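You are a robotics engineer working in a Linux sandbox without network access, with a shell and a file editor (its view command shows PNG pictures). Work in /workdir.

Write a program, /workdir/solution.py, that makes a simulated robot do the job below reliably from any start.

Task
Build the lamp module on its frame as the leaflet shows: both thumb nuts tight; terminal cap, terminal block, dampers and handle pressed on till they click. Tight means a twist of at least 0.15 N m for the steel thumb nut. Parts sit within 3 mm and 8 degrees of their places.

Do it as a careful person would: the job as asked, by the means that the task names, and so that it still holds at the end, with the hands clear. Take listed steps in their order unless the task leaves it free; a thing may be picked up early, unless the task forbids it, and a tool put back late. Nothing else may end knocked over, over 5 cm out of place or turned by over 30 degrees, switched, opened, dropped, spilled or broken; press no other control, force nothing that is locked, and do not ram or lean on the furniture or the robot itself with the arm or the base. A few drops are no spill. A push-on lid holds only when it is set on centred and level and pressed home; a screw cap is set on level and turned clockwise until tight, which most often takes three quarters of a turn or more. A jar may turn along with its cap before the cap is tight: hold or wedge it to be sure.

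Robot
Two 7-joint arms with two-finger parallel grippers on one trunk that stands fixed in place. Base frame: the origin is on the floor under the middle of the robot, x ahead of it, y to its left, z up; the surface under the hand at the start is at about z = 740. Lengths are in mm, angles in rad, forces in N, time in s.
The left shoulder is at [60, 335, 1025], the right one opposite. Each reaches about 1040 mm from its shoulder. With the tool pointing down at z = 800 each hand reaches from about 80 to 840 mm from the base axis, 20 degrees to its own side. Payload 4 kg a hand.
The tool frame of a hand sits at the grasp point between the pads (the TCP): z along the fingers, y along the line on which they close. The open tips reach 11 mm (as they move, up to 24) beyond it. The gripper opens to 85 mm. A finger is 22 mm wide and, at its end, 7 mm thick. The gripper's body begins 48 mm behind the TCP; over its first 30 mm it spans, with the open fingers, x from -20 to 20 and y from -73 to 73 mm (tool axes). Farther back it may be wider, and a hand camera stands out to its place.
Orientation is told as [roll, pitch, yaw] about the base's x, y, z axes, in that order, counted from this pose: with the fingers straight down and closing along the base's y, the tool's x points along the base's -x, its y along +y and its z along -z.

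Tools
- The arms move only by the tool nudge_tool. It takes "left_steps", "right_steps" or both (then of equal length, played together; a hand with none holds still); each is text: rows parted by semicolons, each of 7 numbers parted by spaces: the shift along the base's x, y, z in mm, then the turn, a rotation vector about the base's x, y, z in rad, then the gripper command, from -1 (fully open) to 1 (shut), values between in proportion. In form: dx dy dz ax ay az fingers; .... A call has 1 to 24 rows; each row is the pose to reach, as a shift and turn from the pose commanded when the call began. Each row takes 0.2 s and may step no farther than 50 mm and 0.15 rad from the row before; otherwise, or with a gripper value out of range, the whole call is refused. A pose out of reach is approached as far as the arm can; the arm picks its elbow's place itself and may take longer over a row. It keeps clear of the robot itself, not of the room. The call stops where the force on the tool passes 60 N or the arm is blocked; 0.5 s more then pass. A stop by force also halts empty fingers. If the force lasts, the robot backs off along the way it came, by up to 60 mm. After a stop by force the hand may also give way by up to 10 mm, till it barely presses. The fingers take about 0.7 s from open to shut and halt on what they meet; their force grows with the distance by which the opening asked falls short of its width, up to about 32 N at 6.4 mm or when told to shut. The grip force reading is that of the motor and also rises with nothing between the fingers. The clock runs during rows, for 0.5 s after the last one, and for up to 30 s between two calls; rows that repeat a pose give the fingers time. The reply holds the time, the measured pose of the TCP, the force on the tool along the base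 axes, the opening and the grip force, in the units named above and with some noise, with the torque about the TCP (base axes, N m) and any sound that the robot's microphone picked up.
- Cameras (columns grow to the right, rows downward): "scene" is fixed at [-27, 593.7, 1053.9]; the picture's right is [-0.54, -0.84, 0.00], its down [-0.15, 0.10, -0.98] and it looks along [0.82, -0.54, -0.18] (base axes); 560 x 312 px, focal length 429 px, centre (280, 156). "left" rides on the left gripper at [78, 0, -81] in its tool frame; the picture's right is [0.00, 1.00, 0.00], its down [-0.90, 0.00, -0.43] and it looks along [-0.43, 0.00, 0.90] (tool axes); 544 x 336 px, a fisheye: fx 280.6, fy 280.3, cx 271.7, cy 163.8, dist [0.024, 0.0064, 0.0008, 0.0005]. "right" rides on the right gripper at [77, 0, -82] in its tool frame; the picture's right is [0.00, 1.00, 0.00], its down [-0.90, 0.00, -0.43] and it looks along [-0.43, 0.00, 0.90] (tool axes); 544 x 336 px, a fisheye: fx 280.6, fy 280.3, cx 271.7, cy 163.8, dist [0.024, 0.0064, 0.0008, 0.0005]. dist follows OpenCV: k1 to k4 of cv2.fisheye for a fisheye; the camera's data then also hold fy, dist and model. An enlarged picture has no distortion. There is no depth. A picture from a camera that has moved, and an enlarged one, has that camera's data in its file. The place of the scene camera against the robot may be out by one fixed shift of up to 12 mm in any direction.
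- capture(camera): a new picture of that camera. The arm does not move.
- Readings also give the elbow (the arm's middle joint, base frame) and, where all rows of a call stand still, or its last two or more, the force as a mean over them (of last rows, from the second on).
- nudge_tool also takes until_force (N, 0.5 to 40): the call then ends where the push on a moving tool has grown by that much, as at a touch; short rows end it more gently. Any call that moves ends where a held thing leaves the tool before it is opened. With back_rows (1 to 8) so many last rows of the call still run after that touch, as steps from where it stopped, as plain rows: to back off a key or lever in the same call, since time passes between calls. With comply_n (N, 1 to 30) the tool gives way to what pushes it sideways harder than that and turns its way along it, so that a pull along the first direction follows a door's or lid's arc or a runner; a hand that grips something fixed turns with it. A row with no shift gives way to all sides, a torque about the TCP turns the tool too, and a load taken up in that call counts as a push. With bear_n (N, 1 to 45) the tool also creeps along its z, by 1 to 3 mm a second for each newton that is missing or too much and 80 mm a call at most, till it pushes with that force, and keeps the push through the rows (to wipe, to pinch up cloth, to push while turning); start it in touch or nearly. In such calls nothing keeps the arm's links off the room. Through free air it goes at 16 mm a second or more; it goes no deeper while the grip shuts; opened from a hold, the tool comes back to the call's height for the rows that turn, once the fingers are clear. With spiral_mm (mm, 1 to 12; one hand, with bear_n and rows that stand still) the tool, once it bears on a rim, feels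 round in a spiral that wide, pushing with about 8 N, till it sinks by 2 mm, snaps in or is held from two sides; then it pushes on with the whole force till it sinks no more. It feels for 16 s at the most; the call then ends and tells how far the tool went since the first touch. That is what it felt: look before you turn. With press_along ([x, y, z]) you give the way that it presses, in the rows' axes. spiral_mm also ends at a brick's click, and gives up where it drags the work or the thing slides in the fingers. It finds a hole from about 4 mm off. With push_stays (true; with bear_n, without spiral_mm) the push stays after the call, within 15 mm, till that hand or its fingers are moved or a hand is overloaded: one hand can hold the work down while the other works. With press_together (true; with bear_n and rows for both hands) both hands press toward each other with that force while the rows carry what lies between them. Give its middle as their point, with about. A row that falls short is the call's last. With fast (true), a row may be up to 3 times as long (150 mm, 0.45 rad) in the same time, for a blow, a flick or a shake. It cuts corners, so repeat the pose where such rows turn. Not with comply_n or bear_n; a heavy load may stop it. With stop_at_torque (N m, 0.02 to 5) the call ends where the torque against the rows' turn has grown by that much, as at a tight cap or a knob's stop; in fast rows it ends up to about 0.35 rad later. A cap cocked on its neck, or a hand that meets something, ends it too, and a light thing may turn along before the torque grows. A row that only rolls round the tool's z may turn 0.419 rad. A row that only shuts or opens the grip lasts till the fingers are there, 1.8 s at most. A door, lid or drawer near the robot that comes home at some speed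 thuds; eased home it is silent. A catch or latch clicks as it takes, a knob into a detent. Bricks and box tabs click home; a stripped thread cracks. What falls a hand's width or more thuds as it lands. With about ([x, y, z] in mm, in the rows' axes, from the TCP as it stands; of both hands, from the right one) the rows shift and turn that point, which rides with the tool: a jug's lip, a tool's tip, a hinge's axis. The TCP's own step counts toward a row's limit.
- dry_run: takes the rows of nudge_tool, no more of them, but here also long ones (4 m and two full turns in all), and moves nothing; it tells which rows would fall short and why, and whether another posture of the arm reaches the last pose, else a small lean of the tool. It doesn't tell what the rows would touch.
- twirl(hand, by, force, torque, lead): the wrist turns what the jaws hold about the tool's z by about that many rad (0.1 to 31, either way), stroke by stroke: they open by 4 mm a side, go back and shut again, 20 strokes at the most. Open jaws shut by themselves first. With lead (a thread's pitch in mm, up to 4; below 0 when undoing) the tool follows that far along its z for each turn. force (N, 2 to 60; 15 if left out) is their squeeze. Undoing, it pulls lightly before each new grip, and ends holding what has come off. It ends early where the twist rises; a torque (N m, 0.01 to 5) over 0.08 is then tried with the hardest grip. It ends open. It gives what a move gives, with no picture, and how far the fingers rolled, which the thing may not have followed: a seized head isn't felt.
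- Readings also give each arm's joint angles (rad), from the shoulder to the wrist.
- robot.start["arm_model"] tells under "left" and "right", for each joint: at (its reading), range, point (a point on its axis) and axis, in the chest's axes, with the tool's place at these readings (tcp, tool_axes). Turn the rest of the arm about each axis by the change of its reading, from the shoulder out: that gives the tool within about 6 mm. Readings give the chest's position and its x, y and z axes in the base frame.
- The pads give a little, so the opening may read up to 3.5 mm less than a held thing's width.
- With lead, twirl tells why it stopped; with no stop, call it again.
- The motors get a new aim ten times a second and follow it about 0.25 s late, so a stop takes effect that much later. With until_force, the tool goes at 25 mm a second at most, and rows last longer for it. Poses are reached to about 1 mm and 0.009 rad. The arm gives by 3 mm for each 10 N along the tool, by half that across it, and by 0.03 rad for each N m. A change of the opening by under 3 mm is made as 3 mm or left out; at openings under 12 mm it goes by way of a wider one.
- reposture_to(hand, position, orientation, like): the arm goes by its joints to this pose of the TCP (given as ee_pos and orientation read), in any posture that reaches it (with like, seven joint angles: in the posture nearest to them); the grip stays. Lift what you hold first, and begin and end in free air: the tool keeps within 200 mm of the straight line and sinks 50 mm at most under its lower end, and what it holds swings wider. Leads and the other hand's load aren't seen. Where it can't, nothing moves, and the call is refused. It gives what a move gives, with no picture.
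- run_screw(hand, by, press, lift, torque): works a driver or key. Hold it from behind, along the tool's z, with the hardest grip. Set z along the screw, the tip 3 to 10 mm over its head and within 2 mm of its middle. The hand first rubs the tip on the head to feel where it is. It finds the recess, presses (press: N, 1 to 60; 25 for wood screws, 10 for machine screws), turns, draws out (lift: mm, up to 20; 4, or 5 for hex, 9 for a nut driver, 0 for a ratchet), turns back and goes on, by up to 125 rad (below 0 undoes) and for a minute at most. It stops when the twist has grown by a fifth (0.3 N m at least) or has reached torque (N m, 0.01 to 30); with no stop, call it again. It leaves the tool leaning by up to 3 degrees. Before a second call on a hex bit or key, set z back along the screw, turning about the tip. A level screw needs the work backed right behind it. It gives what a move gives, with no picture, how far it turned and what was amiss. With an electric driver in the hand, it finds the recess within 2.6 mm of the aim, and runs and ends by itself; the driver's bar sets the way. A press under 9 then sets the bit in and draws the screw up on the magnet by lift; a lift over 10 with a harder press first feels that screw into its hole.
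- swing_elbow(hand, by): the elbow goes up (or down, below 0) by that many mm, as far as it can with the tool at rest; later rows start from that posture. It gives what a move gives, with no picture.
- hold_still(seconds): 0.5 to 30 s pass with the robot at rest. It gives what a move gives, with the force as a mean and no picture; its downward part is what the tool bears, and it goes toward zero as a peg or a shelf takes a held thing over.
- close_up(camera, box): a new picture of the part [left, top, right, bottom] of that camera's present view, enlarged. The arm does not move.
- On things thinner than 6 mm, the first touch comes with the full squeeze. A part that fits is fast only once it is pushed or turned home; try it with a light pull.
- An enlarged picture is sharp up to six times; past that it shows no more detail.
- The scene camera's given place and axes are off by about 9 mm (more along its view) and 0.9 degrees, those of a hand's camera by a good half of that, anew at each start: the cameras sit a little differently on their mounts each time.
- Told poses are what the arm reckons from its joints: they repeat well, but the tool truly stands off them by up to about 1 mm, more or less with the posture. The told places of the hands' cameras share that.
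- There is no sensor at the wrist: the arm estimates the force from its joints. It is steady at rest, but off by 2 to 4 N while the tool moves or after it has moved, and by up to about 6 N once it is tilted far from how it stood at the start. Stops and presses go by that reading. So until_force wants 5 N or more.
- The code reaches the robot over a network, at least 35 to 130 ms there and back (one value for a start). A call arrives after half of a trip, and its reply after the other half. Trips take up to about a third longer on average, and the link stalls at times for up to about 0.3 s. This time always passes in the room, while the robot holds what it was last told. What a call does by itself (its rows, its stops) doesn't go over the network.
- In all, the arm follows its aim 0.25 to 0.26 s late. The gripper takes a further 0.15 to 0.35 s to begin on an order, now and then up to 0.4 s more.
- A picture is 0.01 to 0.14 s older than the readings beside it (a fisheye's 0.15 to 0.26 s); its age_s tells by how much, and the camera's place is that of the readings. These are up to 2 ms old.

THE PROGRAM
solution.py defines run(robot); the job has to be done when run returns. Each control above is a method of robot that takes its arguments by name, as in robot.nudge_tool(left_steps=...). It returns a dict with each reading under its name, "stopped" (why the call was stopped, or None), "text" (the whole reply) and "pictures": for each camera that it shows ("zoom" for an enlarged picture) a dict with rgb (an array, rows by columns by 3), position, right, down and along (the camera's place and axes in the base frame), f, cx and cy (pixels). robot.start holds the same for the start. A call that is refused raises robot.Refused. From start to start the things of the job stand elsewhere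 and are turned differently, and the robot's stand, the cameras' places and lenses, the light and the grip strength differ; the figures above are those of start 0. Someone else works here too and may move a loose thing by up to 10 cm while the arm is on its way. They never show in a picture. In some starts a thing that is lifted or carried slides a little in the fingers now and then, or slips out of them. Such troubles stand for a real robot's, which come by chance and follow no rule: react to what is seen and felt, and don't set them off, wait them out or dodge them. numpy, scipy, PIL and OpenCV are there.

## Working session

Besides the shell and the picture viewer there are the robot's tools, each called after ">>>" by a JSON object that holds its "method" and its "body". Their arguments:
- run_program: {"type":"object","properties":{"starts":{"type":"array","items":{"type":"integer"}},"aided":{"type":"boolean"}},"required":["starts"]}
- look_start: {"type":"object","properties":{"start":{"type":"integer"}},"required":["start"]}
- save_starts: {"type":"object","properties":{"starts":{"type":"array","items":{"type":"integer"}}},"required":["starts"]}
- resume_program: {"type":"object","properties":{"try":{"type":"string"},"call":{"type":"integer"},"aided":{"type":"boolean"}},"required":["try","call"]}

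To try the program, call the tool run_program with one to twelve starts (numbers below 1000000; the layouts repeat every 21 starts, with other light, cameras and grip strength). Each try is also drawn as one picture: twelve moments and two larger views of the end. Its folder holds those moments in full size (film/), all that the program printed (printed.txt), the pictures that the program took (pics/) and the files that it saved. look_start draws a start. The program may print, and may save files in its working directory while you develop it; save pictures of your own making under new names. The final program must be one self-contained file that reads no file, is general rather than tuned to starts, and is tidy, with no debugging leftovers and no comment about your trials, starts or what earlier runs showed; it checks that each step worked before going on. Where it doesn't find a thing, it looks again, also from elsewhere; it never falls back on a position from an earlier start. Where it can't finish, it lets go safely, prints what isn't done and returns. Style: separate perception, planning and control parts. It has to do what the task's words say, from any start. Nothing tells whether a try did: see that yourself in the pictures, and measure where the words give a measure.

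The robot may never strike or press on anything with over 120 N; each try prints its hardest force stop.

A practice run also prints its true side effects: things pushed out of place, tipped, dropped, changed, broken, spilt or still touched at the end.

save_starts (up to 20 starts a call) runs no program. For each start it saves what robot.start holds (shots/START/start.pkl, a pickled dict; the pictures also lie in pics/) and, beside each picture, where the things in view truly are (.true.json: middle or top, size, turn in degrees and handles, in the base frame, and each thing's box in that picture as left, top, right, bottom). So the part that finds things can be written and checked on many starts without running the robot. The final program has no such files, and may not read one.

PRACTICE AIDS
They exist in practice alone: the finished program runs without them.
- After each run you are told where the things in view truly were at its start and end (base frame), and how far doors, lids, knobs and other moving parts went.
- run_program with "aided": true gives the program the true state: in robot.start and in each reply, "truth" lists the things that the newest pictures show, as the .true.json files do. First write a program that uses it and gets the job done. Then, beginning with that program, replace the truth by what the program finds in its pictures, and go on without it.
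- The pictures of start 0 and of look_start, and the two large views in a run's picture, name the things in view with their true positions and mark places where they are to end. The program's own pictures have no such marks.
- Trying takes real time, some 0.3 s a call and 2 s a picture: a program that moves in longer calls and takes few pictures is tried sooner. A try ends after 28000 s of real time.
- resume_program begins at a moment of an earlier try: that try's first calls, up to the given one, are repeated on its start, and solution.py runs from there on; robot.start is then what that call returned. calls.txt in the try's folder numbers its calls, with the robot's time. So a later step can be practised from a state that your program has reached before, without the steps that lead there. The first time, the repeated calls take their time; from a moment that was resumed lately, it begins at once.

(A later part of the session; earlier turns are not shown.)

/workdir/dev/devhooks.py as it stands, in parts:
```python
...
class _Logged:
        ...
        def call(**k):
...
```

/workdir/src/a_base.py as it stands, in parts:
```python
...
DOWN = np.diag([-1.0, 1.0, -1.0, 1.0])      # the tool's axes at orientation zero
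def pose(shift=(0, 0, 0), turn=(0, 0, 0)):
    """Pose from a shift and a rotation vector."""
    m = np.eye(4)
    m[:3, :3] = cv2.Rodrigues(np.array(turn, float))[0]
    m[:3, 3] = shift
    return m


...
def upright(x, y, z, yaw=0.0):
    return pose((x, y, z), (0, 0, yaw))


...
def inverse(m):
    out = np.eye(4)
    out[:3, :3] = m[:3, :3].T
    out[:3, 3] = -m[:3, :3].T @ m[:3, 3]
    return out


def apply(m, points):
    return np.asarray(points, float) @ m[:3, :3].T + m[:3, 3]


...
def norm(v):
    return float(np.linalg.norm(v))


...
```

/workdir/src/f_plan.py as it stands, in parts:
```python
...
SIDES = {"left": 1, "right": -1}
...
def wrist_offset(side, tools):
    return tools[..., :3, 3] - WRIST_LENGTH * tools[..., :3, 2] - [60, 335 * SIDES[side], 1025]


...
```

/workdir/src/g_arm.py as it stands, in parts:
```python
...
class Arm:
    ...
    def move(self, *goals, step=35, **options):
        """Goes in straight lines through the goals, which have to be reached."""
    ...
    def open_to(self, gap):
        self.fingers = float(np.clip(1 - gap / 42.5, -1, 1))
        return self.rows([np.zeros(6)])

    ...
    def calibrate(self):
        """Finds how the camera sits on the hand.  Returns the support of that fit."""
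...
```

```bash
cd /workdir && cat src/g_arm.py dev/x1.py dev/x2.py dev/state9.py dev/devhooks.py dev/lib.py dev/build.py dev/p1.py
```

```text
# ======================================================================================================
# Control: one arm with its gripper and camera
# ======================================================================================================

class Trouble(Exception):
    """A move or a check went wrong; the step may be tried again."""


def straight_path(side, start, goal, step):
    """Tool poses along a line, turning the way round that the last joint allows and leaning where reach asks for it."""
    ends = []
    for tool in (start, goal):
        yaw = middle_yaw(side, tool) + wrist_roll(side, tool)
        ends.append([*tool[:3, 3], *turn_of(tool @ DOWN @ upright(0, 0, 0, -yaw))[:2], yaw])
    change = np.subtract(ends[1], ends[0])
    count = int(max(norm(change[:3]) / step, (norm(change[3:5]) + abs(change[5])) / 0.11)) + 1
    path = [pose(v[:3], (*v[3:5], 0)) @ upright(0, 0, 0, v[5]) @ DOWN for v in np.linspace(*ends, count + 1)[1:]]
    return list(within_reach(side, path, WRIST_REACH + 5)[0])


class Arm:
    def __init__(self, robot, side):
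        self.robot, self.side = robot, side
        self.lens = robot.start["pictures"][side]
        self.fingers = -1.0
        self._read(robot.start)
        self.told_mount = self.mount = inverse(self.tool) @ told_camera(self.lens)
        self.settled = True

    def _read(self, reply):
        turn = Rotation.from_euler("xyz", reply[self.side + "_orientation"]).as_rotvec()
        self.tool = pose(reply[self.side + "_ee_pos"], turn) @ DOWN
        self.gap = reply[self.side + "_finger_gap"]
        self.force = np.array(reply[self.side + "_ft_force"], float)
        self.torque = np.array(reply[self.side + "_ft_torque"], float)

    def call(self, control, **arguments):
        reply = getattr(self.robot, control)(**arguments)
        self._read(reply)
        self.settled = control == "hold_still"
        return reply

    def rows(self, steps, **options):
        """Plays shifts and turns (six numbers each) from where the tool stands, with the fingers as they are."""
        text = ";".join(" ".join(f"{v:.4f}" for v in (*step, self.fingers)) for step in steps)
        return self.call("nudge_tool", **{self.side + "_steps": text}, **options)

    def follow(self, path, **options):
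        """Goes through tool poses.  Returns why it stopped short, or None."""
        for first in range(0, len(path), 24):
            stopped = self.rows([(*(goal[:3, 3] - self.tool[:3, 3]), *turn_of(goal @ inverse(self.tool)))
                                 for goal in path[first:first + 24]], **options)["stopped"]
            if stopped:
                return stopped
        return None

    def move(self, *goals, step=35, **options):
        """Goes in straight lines through the goals, which have to be reached."""
        path = [self.tool]
        for goal in goals:
            path += straight_path(self.side, path[-1], goal, step)
            path.append(path[-1])
        stopped = self.follow(path[1:], **options)
        if stopped or norm(self.tool[:3, 3] - path[-1][:3, 3]) > 6:
            raise Trouble(f"the {self.side} hand was stopped on its way: {stopped}")

    def lower(self, depth, force, step=1.0):
        """Goes straight down until it touches with that force.  Returns the last reply."""
        count = min(int(depth / step) + 1, 24)
        return self.rows([(0, 0, -depth * (k + 1) / count, 0, 0, 0) for k in range(count)], until_force=force)

    def open_to(self, gap):
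        self.fingers = float(np.clip(1 - gap / 42.5, -1, 1))
        return self.rows([np.zeros(6)])

    def shut(self):
        return self.open_to(0)

    def picture(self, box):
        if not self.settled:
            self.call("hold_still", seconds=0.5)
        reply = self.robot.close_up(camera=self.side, box=[int(round(v)) for v in box])
        return reply["pictures"]["zoom"]

    def view(self, picture):
        return View(picture, self.told_mount, self.mount, self.gap)

    def look_at(self, points, margin):
        """An enlarged view that holds these points with a margin (mm) round them."""
        lens, points = self.lens, apply(inverse(self.tool @ self.mount), points)
        pixels = fisheye_pixels(points, [lens["f"], lens["fy"]], [lens["cx"], lens["cy"]], lens["dist"])
        middle = np.clip((pixels.min(0) + pixels.max(0)) / 2, [100, 45], [444, 290])
        half = np.maximum(np.ptp(pixels, axis=0) / 2 + margin * lens["f"] / norm(points.mean(0)), 45)
        half = np.maximum(half, 0.6 * half.max())
        return self.view(self.picture([*np.maximum(middle - half, [50, 0]), *np.minimum(middle + half, [494, 336])]))

    def calibrate(self):
        """Finds how the camera sits on the hand.  Returns the support of that fit."""
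        shots, told = [], []
        for gap, box in ((64, (142, 150, 402, 336)), (17, (202, 170, 342, 320))):
            self.open_to(gap)
            shots.append((self.picture(box), self.gap))
            told.append(inverse(self.tool) @ told_camera(shots[-1][0]))
        told.append(self.told_mount)
        self.told_mount = pose(np.mean([m[:3, 3] for m in told], 0), np.mean([turn_of(m) for m in told], 0))
        views = [View(picture, self.told_mount, self.told_mount, gap) for picture, gap in shots]
        self.mount, support = fit_mount(views, self.told_mount)
        return support

# ---- experiment: first assembly with truth seeds
NAMES={'front glass':GLASS,'reflector lamp':LAMP,'vent screen':SCREEN,'clamp plate':PLATE,'steel thumb nut':NUT,'terminal cap':CAP,'air duct':DUCT,'terminal block':BLOCK,'hour counter card':CARD,'blue damper':DAMPER,'lamp handle':HANDLE}
def layout(things):
    parts=[];frame=holder=None
    for t in things:
        p=upright(*t['centre'][:2],t['foot_top_z'][0],np.radians(t['yaw']))
        if t['name']=='lamp frame': frame=p@pose((-3.5,0,0))
        elif t['name']=='slotted parts holder': holder=p
        elif t['name'] in NAMES: parts.append((NAMES[t['name']],p))
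    return frame,holder,parts
def park_pose(side):
    return upright(470,430*SIDES[side],930,2.75*SIDES[side])@DOWN
def at_height(tool,z):
    return raised(tool,max(0,z-tool[2,3]))
def run(robot):
    frame,holder,parts=layout(robot.start['truth'])
    arms={s:Arm(robot,s) for s in SIDES}
    for s,a in arms.items():
        a.move(park_pose(s)); print(s,'calibrated',a.calibrate(),(inverse(a.told_mount)@a.mount)[:3,3].round(1))
    table=740.; built=[]; last=None
    for kind,seat in STEPS:
        print('STEP',kind.name)
        i=[i for i,(k,p) in enumerate(parts) if k is kind][0]
        _,place=parts.pop(i)
        def obstacles(): return [(FRAME_SHAPE,frame),(HOLDER_SHAPE,holder)]+[(k.shape,frame@s) for k,s in built]+[(k.shape,q) for k,q in parts]
        def near(p): return [(s,q) for s,q in obstacles() if norm(q[:2,3]-p[:2,3])<130]
        drops=[0,2,4,6] if kind is PLATE else [0]
        places=np.array([raised(frame@seat@w,d) for d in drops for w in kind.turns]); ex=np.array([d*.3 for d in drops for w in kind.turns])
        sites=[Site(place@kind.turns,Relief(place,table,obstacles()),True),Site(places,Relief(frame@seat,table,obstacles()),False,ex)]
        plan=plan_grasp(grasps_of(kind),sites); g=plan.grasp; arm=arms[plan.side]
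        print('  plan',plan.side,g.width,apply(g.part_tool,[0,0,tip_depth(g.width)]).round(1),'lean',round(np.arcsin(g.part_tool[2,0]),2),'cost',round(plan.cost,1))
        if last is not None and last is not arm: last.move(at_height(last.tool,880),park_pose(last.side))
        last=arm
        place=plan.places[0]; goal=inverse(frame)@plan.places[1]
        height=kind.shape.points[:,2].max()
        arm.open_to(g.open_gap)
        hover=raised(place@g.part_tool,45)
        arm.move(at_height(arm.tool,880),at_height(hover,880),hover)
        v=arm.look_at(apply(place,kind.shape.points),10)
        place,s=locate([v],kind.shape,place,[4,4,.4,.003,.003,1e-4 if kind.is_round else .1],near(place),search=plane_search(4.5,0 if kind.is_round else .05))
        grip=within_reach(arm.side,place@g.part_tool)[0][0]
        arm.move(raised(grip,25)); arm.move(grip,step=5,until_force=10)
        arm.shut(); print('  gap',arm.gap,'err',(arm.tool[:3,3]-grip[:3,3]).round(2))
        v=arm.look_at(apply(place,kind.shape.points),4)
        place,s=locate([v],kind.shape,place,[1.5,1.5,.3,.02,.02,1e-4 if kind.is_round else .05],near(place))
        held=inverse(v.tool)@place
        print('  held vs plan',_f(g.part_tool@held))
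        locate([v],kind.shape,place,[3,.5,3,.02,.1,.02],near(place),about=v.tool@pose((0,0,18)))
        carry=table+100-place[2,3]+arm.tool[2,3]
        target=lambda up,side=(0,0): frame@pose((*side,up))@goal@inverse(held)
        drop=goal[2,3]-seat[2,3]
        above=kind.entry-drop+3
        arm.move(raised(arm.tool,15),step=5)
        arm.move(at_height(arm.tool,carry),at_height(target(0,kind.sidestep),carry),step=25)
        for stage in range(2):
            v=arm.look_at(apply(frame,FRAME_SHAPE.points),5)
            frame,s=locate([v],FRAME_SHAPE,frame,[5,5,1,.003,.003,.05],[(k.shape,frame@s) for k,s in built]+[(kind.shape,v.tool@held)],search=plane_search(4.5,.02,1.5,.02))
            if stage==0:
                arm.move(raised(target(above,kind.sidestep),20));arm.move(target(above,kind.sidestep),target(above),step=5,until_force=10)
        v=arm.look_at(apply(v.tool@held,kind.shape.points),4)
        locate([v],kind.shape,v.tool@held,[3,.5,3,.02,.1,.02],(),about=v.tool@pose((0,0,18)))
        p,s=locate([v],kind.shape,v.tool@held,[1,.5,.2,.01,.02,.01],(),about=v.tool@pose((0,0,18)))
        held=inverse(v.tool)@p
        for k in range(3):
            err=(target(above)@held)[:3,3]-(arm.tool@held)[:3,3]
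            print('  align err',err.round(2))
            if norm(err[:2])<.25: break
            arm.move(target(above))
        r=arm.lower(above+2,7)
        rel=lambda: inverse(frame@seat)@arm.tool@held
        print('  lowered to',_f(rel()),'F',arm.force)
        if kind.fastening=='click':
            for f in (20,30,40):
                r=arm.lower(max(rel()[2,3],0)+f*.3+2,f); print('  pressed',f,_f(rel()),'F',arm.force)
                if 'click' in r['text']: break
        if kind.fastening=='thread':
            for k in range(4):
                r=arm.call('twirl',hand=arm.side,by=10,force=15,lead=0.8); print('  twirled',_f(rel()),r['left_joint angles'])
                v=arm.look_at(apply(frame@seat,kind.shape.points),20)
                if 'twist' in r['text'] and 'rose' in r['text']: break
        arm.open_to(g.release_gap)
        arm.move(raised(arm.tool,12),step=4); arm.move(raised(arm.tool,33))
        v=arm.look_at(apply(frame,FRAME_SHAPE.points),5)
        built.append((kind,seat@inverse(seat)@goal@pose((0,0,-drop))))
        frame,s=locate([v],FRAME_SHAPE,frame,[5,5,1,.003,.003,.05],[(k.shape,frame@s) for k,s in built],search=plane_search(6,.1,1.5,.02))
        p,s=locate([v],kind.shape,frame@built[-1][1],[.5,.5,3,.02,.02,.02],[(FRAME_SHAPE,frame)]+[(k.shape,frame@s) for k,s in built[:-1]])
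        print('  rests at',_f(inverse(frame@built[-1][1])@p))
    last.move(at_height(last.tool,880),park_pose(last.side))

def resume(robot):
    robot.start['pictures']=STATE['lens']
    arms={s:Arm(robot,s) for s in SIDES}
    for s,a in arms.items(): a.told_mount,a.mount=STATE[s]
    return arms
def run(robot):
    arm=resume(robot)['left']; arm.fingers=1.0; frame=STATE['frame']
    built=[(k.shape,s) for k,s in STEPS[:5]]
    def look():
        nonlocal frame
        v=arm.look_at(apply(frame,FRAME_SHAPE.points),5)
        nut=frame@upright(-38,0,32)
        frame,s=locate([v],FRAME_SHAPE,frame,[5,5,.3,.001,.001,.1],[(k,frame@s) for k,s in built]+[(NUT_SHAPE,nut)],search=plane_search(4.5,.2,1.5,.02),about=nut)
        v=arm.look_at(apply(nut,NUT_SHAPE.points),4)
        p,s=locate([v],NUT_SHAPE,frame@upright(-38,0,32),[.1,.1,3,.003,.003,1e-4],reach_mm=2.5)
        print('NUT',_f(inverse(frame)@p),'frame yaw',yaw_of(frame).round(3),'tool',(inverse(frame)@arm.tool)[:3,3].round(2))
    def turn(a,**k):
        n=int(abs(a)/.2)+1
        return arm.rows([(0,0,0,0,0,a*(i+1)/n) for i in range(n)],**k)
    def play(rows,**k):
        return arm.call('nudge_tool',left_steps=';'.join('0 0 0 0 0 %.4f %.3f'%r for r in rows),**k)
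    o=1-28/42.5
    stroke=[(0,o)]+[(a,o) for a in(.35,.7,1.05,1.4)]+[(1.4,1)]+[(a,1) for a in(1.05,.7,.35,0)]+[(0,1)]
    look()
    y0=None; done=0
    for k in range(10):
        play(stroke[:6])
        for j in range(7):
            r=arm.rows([(0,0,0,0,0,-.1)]+[(0,0,0,0,0,-.2)]*3)
            y=[t['yaw'] for t in r.get('truth',[]) if 'nut' in t['name'] or 'frame' in t['name']]
            print('yaw',yaw_of(arm.tool@DOWN).round(3),'T',arm.torque,'F',arm.force,'gap',arm.gap,r['left_grip_force'],y)
            y0=y0 or y[0]
            if abs(y[0]-y0)>12: done=1; break
        look()
        if done: break
    for j in range(3):
        r=arm.rows([(0,0,0,0,0,.05)]*3)
        y=[t['yaw'] for t in r.get('truth',[]) if 'nut' in t['name'] or 'frame' in t['name']]
        print('back yaw',yaw_of(arm.tool@DOWN).round(3),'T',arm.torque,'F',arm.force,'gap',arm.gap,r['left_grip_force'],y)
    arm.open_to(28); print(arm.torque); look()

import pickle,base64
STATE=pickle.loads(base64.b64decode(b'gASVNQcAAAAAAAB9lCiMBGxlZnSUjBZudW1weS5fY29yZS5tdWx0aWFycmF5lIwMX3JlY29uc3RydWN0lJOUjAVudW1weZSMB25kYXJyYXmUk5RLAIWUQwFilIeUUpQoSwFLBEsEhpRoBYwFZHR5cGWUk5SMAmY4lImIh5RSlChLA4wBPJROTk5K/////0r/////SwB0lGKJQ4CbXWzK3D4NPwhizSDZ3+y/CkFoj2uW27+VjJu1iTZTQMXiHIf//+8/5T/qR80wNj8JapFBPvxCvwCk3M60WO2/Rk+YQOTpRT8vmXwEa5bbv1zu3L3Y3+w/EALwZ7NFVMAAAAAAAAAAAAAAAAAAAAAAAAAAAAAAAAAAAAAAAADwP5R0lGJoBGgHSwCFlGgJh5RSlChLAUsESwSGlGgRiUOAHUswPw1QZz/nl5U8CuHsv8DA/jpGkdu/N/jkXBz1UkAHX2PM0P/vP+Ix2ic7PXU/xJH6Alpwcb8AZPxfJ8wcwPWTA0394ng/Tvalv+qQ27/5UsOV/uDsP3hb5gPrilLAAAAAAAAAAAAAAAAAAAAAAAAAAAAAAAAAAAAAAAAA8D+UdJRihpSMBWZyYW1llGgEaAdLAIWUaAmHlFKUKEsBSwRLBIaUaA6MAmY4lImIh5RSlChLA2gSTk5OSv////9K/////0sAdJRiiUOAxvqFYVBI0T+M9MADqM/uPwQs6iCdVlS/p2IGm2mJhEAFrNi0js/uv9B0a0JcSNE/bcvFRhjAcz/un/EwaU49QOrv+zHBY3Q/zIiVa/IDHL/qphMB5v/vP8zpmhRdJodAAAAAAAAAAAAAAAAAAAAAAAAAAAAAAAAAAAAAAAAA8D+UdJRijAVyaWdodJRoBGgHSwCFlGgJh5RSlChLAUsESwSGlGgRiUOANlA38a8iFD9G4qCC59/sv6I1W1Uvltu/QLzJpZ0kU0BXVu+z///vPy8BzNwWbDM/CWzelMj6PL8AQazJh/7oP+sMXBSxQkE/jdlP7y6W279OrzZK59/sPwDg4+yMPlTAAAAAAAAAAAAAAAAAAAAAAAAAAAAAAAAAAAAAAAAA8D+UdJRiaARoB0sAhZRoCYeUUpQoSwFLBEsEhpRoEYlDgJDTHelpNSU/n388nRPp7L8gUxFMp2/bv4hOT8rQZlRAPPmM9v7/7z8pUuWPLvwxv3Ifu83fUU8/QNwZp5bqBUAKykOYUhNQv7kjig6nb9u/7mGTlRLp7D9wOYuc8hNXwAAAAAAAAAAAAAAAAAAAAAAAAAAAAAAAAAAAAAAAAPA/lHSUYoaUjARsZW5zlH2UKGgBfZQojAhwb3NpdGlvbpRoBGgHSwCFlGgJh5RSlChLAUsDhZRoDowCZjiUiYiHlFKUKEsDaBJ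OTk5K/////0r/////SwB0lGKJQxjNzMzMzHR2QM3MzMzM7GFAMzMzMzPFkUCUdJRijAVyaWdodJRoBGgHSwCFlGgJh5RSlChLAUsDhZRoQIlDGGEyVTAqqTM/AAAAAAAA8D9hMlUwKqlDv5R0lGKMBGRvd26UaARoB0sAhZRoCYeUUpQoSwFLA4WUaECJQxhZF7fRAN7sPwAAAAAAAACAyAc9m1Wf2z+UdJRijAVhbG9uZ5RoBGgHSwCFlGgJh5RSlChLAUsDhZRoQIlDGMgHPZtVn9s/x7q4jQbwRr9ZF7fRAN7sv5R0lGKMAWaUR0BxiZmZmZmajAJjeJRHQHD7MzMzMzOMAmN5lEdAZHmZmZmZmowCZnmUR0BxhMzMzMzNjARkaXN0lGgEaAdLAIWUaAmHlFKUKEsBSwSFlGhAiUMg+n5qvHSTmD8tQxzr4jZ6Py1DHOviNko//Knx0k1iQD+UdJRijAVtb2RlbJSMB2Zpc2hleWWUjAVhZ2Vfc5RHP8vnbItDlYF1aCh9lCiMCHBvc2l0aW9ulGgEaAdLAIWUaAmHlFKUKEsBSwOFlGhAiUMYMzMzMzNbe0AzMzMzM+NlwAAAAAAAiJFAlHSUYowFcmlnaHSUaARoB0sAhZRoCYeUUpQoSwFLA4WUaECJQxiU9gZfmExVPwAAAAAAAPA/LUMc6+I2Kr+UdJRijARkb3dulGgEaAdLAIWUaAmHlFKUKEsBSwOFlGhAiUMYat5xio7k7D9hMlUwKqlTv4XrUbgehds/lHSUYowFYWxvbmeUaARoB0sAhZRoCYeUUpQoSwFLA4WUaECJQxiF61G4HoXbPy1DHOviNkq/at5xio7k7L+UdJRiaFlHQHGJmZmZmZqMAmN4lEdAcPszMzMzM4wCY3mUR0BkeZmZmZmajAJmeZRHQHGEzMzMzM2MBGRpc3SUaARoB0sAhZRoCYeUUpQoSwFLBIWUaECJQyD6fmq8dJOYPy1DHOviNno/LUMc6+I2Sj/8qfHSTWJAP5R0lGKMBW1vZGVslIwHZmlzaGV5ZZSMBWFnZV9zlEc/yTdLxqfvnnV1dS4='))


# ---- dev only -------------------------------------------------------------------------------------------
import pickle, time, base64
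_N = [0]
def _overlay(name, views, shape, place, others):
    for k, view in enumerate(views):
        t = Trace(view, shape, inverse(view.camera) @ place, view.screens(others), 0.6, 3)
        im = view.rgb.copy()
        for p, q in zip(t.pixels, t.support(np.zeros(len(t.pixels)))):
            x, y = p.round().astype(int); im[y, x] = (255, 0, 0) if q < .4 else (255, 255, 0)
        cv2.imwrite(f"o{_N[0]:03d}_{name}{k or ''}.jpg", im[:, :, ::-1], [cv2.IMWRITE_JPEG_QUALITY, 92])
def _shape_name(shape):
    return [k[:-6].lower() for k, v in globals().items() if v is shape and k.endswith("_SHAPE")][0]
def _f(m):
    return "(%.2f %.2f %.2f | %.3f %.3f %.3f)" % (*m[:3, 3], m[0, 2], m[1, 2], yaw_of(m))
_locate = locate
def locate(views, shape, guess, spread, others=(), **k):
    place, support = _locate(views, shape, guess, spread, others, **k)
    if _LOG_FITS[0]:
        name = _shape_name(shape)
        print(f"    fit@{_N[0]} {name} {_f(place)} d={(place[:3,3]-guess[:3,3]).round(2)} turn={turn_of(place@inverse(guess)).round(3)} s={support:.2f}")
        _overlay(name, views, shape, place, others)
        pickle.dump(dict(views=[(v.number, v.tool, v.camera, v.gap) for v in views], shape=name, guess=guess, spread=spread, place=place,
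                         others=[(_shape_name(s), p) for s, p in others], about=k.get("about")), open("fits.pkl", "ab"))
    return place, support
_LOG_FITS = [True]
_view_init = View.__init__
def _vinit(self, picture, *a):
    _view_init(self, picture, *a); self.number = picture.get("number")
View.__init__ = _vinit
class _Logged:
    def __init__(self, robot):
        self._r, self.start, self.Refused, self.t0 = robot, robot.start, robot.Refused, time.time()
    def __getattr__(self, name):
        def call(**k):
            reply = getattr(self._r, name)(**k)
            _N[0] += 1
            for p in reply.get("pictures", {}).values():
                p["number"] = _N[0]
                if name in ("close_up", "capture"):
                    pickle.dump(dict(p, rgb=cv2.imencode(".png", p["rgb"])[1]), open(f"p{_N[0]:03d}.pkl", "wb"))
            if name not in ("close_up", "hold_still", "capture"):
                side = "left" if "left_steps" in k or k.get("hand") == "left" else "right"
                opts = {a: b for a, b in k.items() if not a.endswith("_steps")}
                extra = [l[:110] for l in reply["text"].split("\n") if not l.startswith(("left_", "right_", "t:", "chest", "truth", "left joints", "right joints"))]
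                if opts or extra or reply["stopped"]:
                    print(f"    #{_N[0]} t={reply['t']} rt={time.time()-self.t0:.0f} {name} {opts} pos={reply[side+'_ee_pos']} F={reply[side+'_ft_force']} T={reply[side+'_ft_torque']} gap={reply[side+'_finger_gap']} {extra}")
            return reply
        return call
_run = run
def run(robot):
    _run(_Logged(robot))
import json,glob,pickle,sys,time
for f in sorted(glob.glob('/workdir/src/*.py')): exec(compile(open(f).read(),f,'exec'))
NAMES={'front glass':GLASS,'reflector lamp':LAMP,'vent screen':SCREEN,'clamp plate':PLATE,'steel thumb nut':NUT,'terminal cap':CAP,'air duct':DUCT,'terminal block':BLOCK,'hour counter card':CARD,'blue damper':DAMPER,'lamp handle':HANDLE}
def truth(n):
    seen={}
    for c in('scene','left','right'):
        for t in json.load(open(f'/workdir/shots/{n}/pics/000_{c}.true.json'))['things']: seen[(t['name'],tuple(t['centre']))]=t
    return list(seen.values())
def layout(things):
    parts=[];frame=holder=None
    for t in things:
        p=upright(*t['centre'][:2],t['foot_top_z'][0],np.radians(t['yaw']))
        if t['name']=='lamp frame': frame=p@pose((-3.5,0,0))
        elif t['name']=='slotted parts holder': holder=p
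        elif t['name'] in NAMES: parts.append((NAMES[t['name']],p))
    if holder is None:
        d=[p for k,p in parts if k is DUCT][0]; holder=d@upright(0,17,-8,-np.pi/2)
    return frame,holder,parts
def load(f): return pickle.load(open(f,'rb'))
def montage(ims,cols,out='/tmp/m.png'):
    h=max(i.shape[0] for i in ims);w=max(i.shape[1] for i in ims)
    M=np.zeros((-(-len(ims)//cols)*h,cols*w,3),np.uint8)
    for k,i in enumerate(ims): M[k//cols*h:k//cols*h+i.shape[0],k%cols*w:k%cols*w+i.shape[1]]=i
    cv2.imwrite(out,M[:,:,::-1])
"""build.py [extra files...]: concatenates src/*.py (+ dev add-ons) into solution.py"""
import sys,glob
s=''.join(open(f).read() for f in sorted(glob.glob('/workdir/src/*.py'))+sys.argv[1:])
open('/workdir/solution.py','w').write(s); compile(s,'solution.py','exec'); print(len(s.split('\n')),'lines')
exec(open('/workdir/dev/lib.py').read())
for k in NAMES.values():
    t=time.time(); print(k.name,len(grasps_of(k)),round(time.time()-t,2))
print(len(hand_cloud(20,30)))
for n in map(int,sys.argv[1:]):
    frame,holder,parts=layout(truth(n))
    d=max(np.linalg.norm(wrist_offset('left',frame@upright(x,y,72)@DOWN)) for x,y in STUDS)
    pull=max(0,d-715); u=frame[:2,3]-[60,335]; frame[:2,3]-=u/norm(u)*pull
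    print('start',n,len(parts),'pull',round(pull),frame[:2,3].round(),np.degrees(yaw_of(frame)).round())
    built=[(FRAME_SHAPE,frame),(HOLDER_SHAPE,holder)]
    for kind,seat in STEPS:
        t=time.time()
        cand=[i for i,(k,p) in enumerate(parts) if k is kind]
        if not cand: continue
        if kind in(DAMPER,CAP,NUT,LAMP) and n!=0: parts.pop(cand[0]); built.append((kind.shape,frame@seat)); continue
        k,p=parts.pop(cand[0])
        obst=built+[(k.shape,q) for k,q in parts]
        drops=[0,2,4,6] if kind is PLATE else [0]
        places=np.array([raised(frame@seat@w,d) for d in drops for w in kind.turns]); ex=np.array([d*.3 for d in drops for w in kind.turns])
        sites=[Site(p@kind.turns,Relief(p,740,obst),True),Site(places,Relief(frame@seat,740,obst),False,ex)]
        plan=plan_grasp(grasps_of(kind),sites)
        if plan is None: print('  ',kind.name,'NONE',round(time.time()-t,1))
        else:
            g=plan.grasp; tip=apply(g.part_tool,[0,0,tip_depth(g.width)])
            a,b=[q@g.part_tool for q in plan.places]
            ra,ea=within_reach(plan.side,a); rb,eb=within_reach(plan.side,b)
            lean=np.arcsin(-g.part_tool[2,0])
            if plan.cost>4.3 or n==0: print('   %-18s %-5s w%4.0f tip %s lean %5.2f cost %5.1f (g%4.1f c%.1f %.1f) d %3.0f %3.0f extra %.2f %.2f drop %.0f t%.1f'%(kind.name,plan.side,g.width,tip.round(1),-lean,plan.cost,g.cost,sites[0].relief.cost(ra[0],hand_cloud(g.width,g.open_gap)),sites[1].relief.cost(rb[0],hand_cloud(g.width,g.release_gap)),norm(wrist_offset(plan.side,a)),norm(wrist_offset(plan.side,b)),ea[0],eb[0],plan.places[1][2,3]-(frame@seat)[2,3],time.time()-t))
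        built.append((kind.shape,frame@seat))
```

View /workdir/start0/pics/000_scene.png

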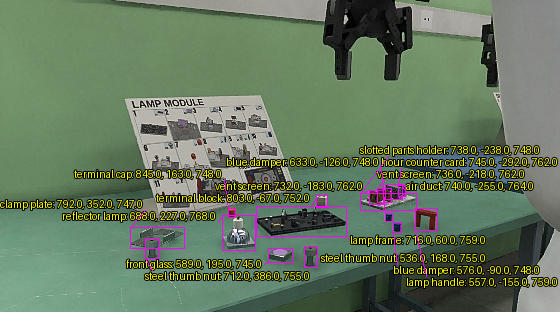

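```bash
cd /workdir && ls runs runs/* | head -150; cat shots/0/pics/000_scene.true.json | head -c 2500
```

```text
runs:
002_start0
003_start0
004_start0
005_start18
006_start18
007_start18
008_start18
009_start18
010_start18
011_start18
012_start18
013_start18

runs/002_start0:
calls.txt
film
film.png
frame_zoom.png
framel_zoom.png
leaf_zoom.png
leafa_zoom.png
leafb_zoom.png
leafc_zoom.png
leafd_zoom.png
pics
printed.txt
solution.py

runs/003_start0:
b_left.pkl
b_left.png
calls.txt
film
film.png
pics
printed.txt
solution.py
z00_zoom.pkl
z00_zoom.png
z01_zoom.pkl
z01_zoom.png
z02_zoom.pkl
z02_zoom.png
z03_zoom.pkl
z03_zoom.png
z04_zoom.pkl
z04_zoom.png
z05_zoom.pkl
z05_zoom.png
z06_zoom.pkl
z06_zoom.png
z07_zoom.pkl
z07_zoom.png
z08_zoom.pkl
z08_zoom.png
z09_zoom.pkl
z09_zoom.png
z10_zoom.pkl
z10_zoom.png
z11_zoom.pkl
z11_zoom.png

runs/004_start0:
b_left.pkl
b_left.png
c_left.pkl
c_left.png
calls.txt
f0_0_zoom.pkl
f0_0_zoom.png
f0_1_zoom.pkl
f0_1_zoom.png
f0_2_zoom.pkl
f0_2_zoom.png
f0_left.pkl
f0_left.png
f1_0_zoom.pkl
f1_0_zoom.png
f1_1_zoom.pkl
f1_1_zoom.png
f1_2_zoom.pkl
f1_2_zoom.png
f1_left.pkl
f1_left.png
f2_0_zoom.pkl
f2_0_zoom.png
f2_1_zoom.pkl
f2_1_zoom.png
f2_2_zoom.pkl
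f2_2_zoom.png
f2_left.pkl
f2_left.png
f3_0_zoom.pkl
f3_0_zoom.png
f3_1_zoom.pkl
f3_1_zoom.png
f3_2_zoom.pkl
f3_2_zoom.png
f3_left.pkl
f3_left.png
f4_0_zoom.pkl
f4_0_zoom.png
f4_1_zoom.pkl
f4_1_zoom.png
f4_2_zoom.pkl
f4_2_zoom.png
f4_left.pkl
f4_left.png
f5_0_zoom.pkl
f5_0_zoom.png
f5_1_zoom.pkl
f5_1_zoom.png
f5_2_zoom.pkl
f5_2_zoom.png
f5_left.pkl
f5_left.png
film
film.png
pics
printed.txt
solution.py
z00_zoom.pkl
z00_zoom.png
z01_zoom.pkl
z01_zoom.png
z02_zoom.pkl
z02_zoom.png
z03_zoom.pkl
z03_zoom.png
z04_zoom.pkl
z04_zoom.png
z05_zoom.pkl
z05_zoom.png
z06_zoom.pkl
z06_zoom.png
z07_zoom.pkl
z07_zoom.png
z08_zoom.pkl
z08_zoom.png
z09_zoom.pkl
z09_zoom.png
z10_zoom.pkl
z10_zoom.png
z11_zoom.pkl
z11_zoom.png

runs/005_start18:
block_0_zoom.pkl
block_0_zoom.png
{"time_s": 0.0, "things": [{"name": "lamp frame", "centre": [716.0, 60.0, 759.0], "size": [175.0, 90.0, 38.0], "yaw": -100.0, "tilt": 0, "foot_top_z": [740.0, 778.0], "box": [256, 206, 346, 236]}, {"name": "front glass", "centre": [589.0, 195.0, 745.0], "size": [32.0, 32.0, 10.0], "yaw": -60.0, "tilt": 0, "foot_top_z": [740.0, 750.0], "box": [268, 248, 292, 262]}, {"name": "vent screen", "centre": [732.0, -183.0, 762.0], "size": [40.0, 5.0, 28.0], "yaw": 7.0, "tilt": 0, "foot_top_z": [748.0, 776.0], "box": [369, 190, 383, 204]}, {"name": "vent screen", "centre": [736.0, -218.0, 762.0], "size": [40.0, 5.0, 28.0], "yaw": 7.0, "tilt": 0, "foot_top_z": [748.0, 776.0], "box": [377, 188, 391, 202]}, {"name": "reflector lamp", "centre": [688.0, 227.0, 768.0], "size": [52.0, 52.0, 56.0], "yaw": -103.0, "tilt": 0, "foot_top_z": [740.0, 796.0], "box": [222, 215, 255, 250]}, {"name": "clamp plate", "centre": [792.0, 352.0, 747.0], "size": [92.0, 58.0, 14.0], "yaw": -57.0, "tilt": 0, "foot_top_z": [740.0, 754.0], "box": [130, 227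, 184, 248]}, {"name": "air duct", "centre": [740.0, -255.0, 764.0], "size": [44.0, 11.0, 32.0], "yaw": 7.0, "tilt": 0, "foot_top_z": [748.0, 780.0], "box": [385, 184, 402, 199]}, {"name": "hour counter card", "centre": [745.0, -292.0, 762.0], "size": [22.0, 5.0, 28.0], "yaw": 7.0, "tilt": 0, "foot_top_z": [748.0, 776.0], "box": [398, 185, 405, 196]}, {"name": "steel thumb nut", "centre": [536.0, 168.0, 755.0], "size": [23.0, 23.0, 30.0], "yaw": -117.0, "tilt": 0, "foot_top_z": [740.0, 770.0], "box": [304, 246, 317, 267]}, {"name": "blue damper", "centre": [576.0, -90.0, 748.0], "size": [15.0, 15.0, 16.0], "yaw": -83.0, "tilt": 0, "foot_top_z": [740.0, 756.0], "box": [393, 222, 401, 232]}, {"name": "steel thumb nut", "centre": [712.0, 386.0, 755.0], "size": [23.0, 23.0, 30.0], "yaw": -94.0, "tilt": 0, "foot_top_z": [740.0, 770.0], "box": [145, 238, 159, 258]}, {"name": "blue damper", "centre": [633.0, -126.0, 748.0], "size": [15.0, 15.0, 16.0], "yaw": -124.0, "tilt": 0, "foot_top_z": [740.0, 756.0], "box": [385, 213, 392, 221]}, {"name": "terminal cap", "centre": [845.0, 163.0, 748.0], "size": [16.0, 16.0, 16.0], "yaw": -98.0, "tilt": 0, "foot_top_z": [740.0, 756.0], "box": [228, 208, 235, 217]}, {"name": "terminal block", "centre": [803.0, -67.0, 752.0], "size": [15.0, 24.0, 24.0], "yaw": -56.0, "tilt": 0, "foot_top_z": [740.0, 764.0], "box": [316, 195, 327, 207]}, {"name": "lamp handle", "centre": [557.0, -155.0, 759.0], "size": [12.0, 46.0,
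```

View /workdir/start0/pics/000_left.png

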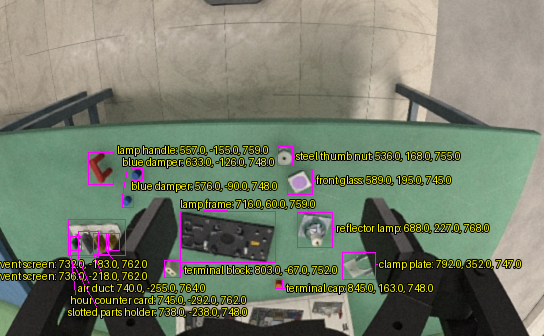

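```bash
cd /workdir && cat > dev/x3.py <<'EOF'

def lookout(arm, spot, distance=330):
    sight = apply(arm.mount, distance * np.array([0, -np.sin(0.27), np.cos(0.27)]))
    for lean in np.arange(0.2, 0.8, 0.05):
        tool = pose(turn=(0, -lean, 0)) @ upright(0, 0, 0, np.pi) @ DOWN
        tool[:3, 3] = spot - apply(tool, sight)
        if norm(wrist_offset(arm.side, tool)) < 690:
            break
    return tool
def park_pose(side):
    return upright(480,400*SIDES[side],960,2.75*SIDES[side])@DOWN
def run(robot):
    arms={s:Arm(robot,s) for s in SIDES}
    print({k:v for k,v in robot.start.items() if 'joint' in k or 'pos' in k or 'orient' in k})
    out=[];truth=[]
    spots={'right':[(540,-200),(680,-200),(820,-200)],'left':[(540,50),(680,50),(820,50),(820,300),(680,300),(540,300)]}
    for s in ('right','left'):
        a=arms[s]
        for k,(x,y) in enumerate(spots[s]):
            a.move(lookout(a,np.array([x,y,740.])),step=48)
            if k==2: print(s,'calibrated',a.calibrate(),(inverse(a.told_mount)@a.mount)[:3,3].round(1))
            if k==0: a.open_to(64)
            a.call('hold_still',seconds=.5)
            r=robot.close_up(camera=s,box=[122,0,422,175]); p=r['pictures']['zoom']
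            out.append((s,dict(p,rgb=cv2.imencode('.png',p['rgb'])[1]),a.gap)); truth+=r['truth']
        a.move(park_pose(s),step=48)
    pickle.dump(dict(tiles=out,mounts={s:(a.told_mount,a.mount) for s,a in arms.items()},truth=truth),open('survey.pkl','wb'))
EOF
python3 dev/build.py dev/x3.py dev/devhooks.py
```

```text
941 lines
```

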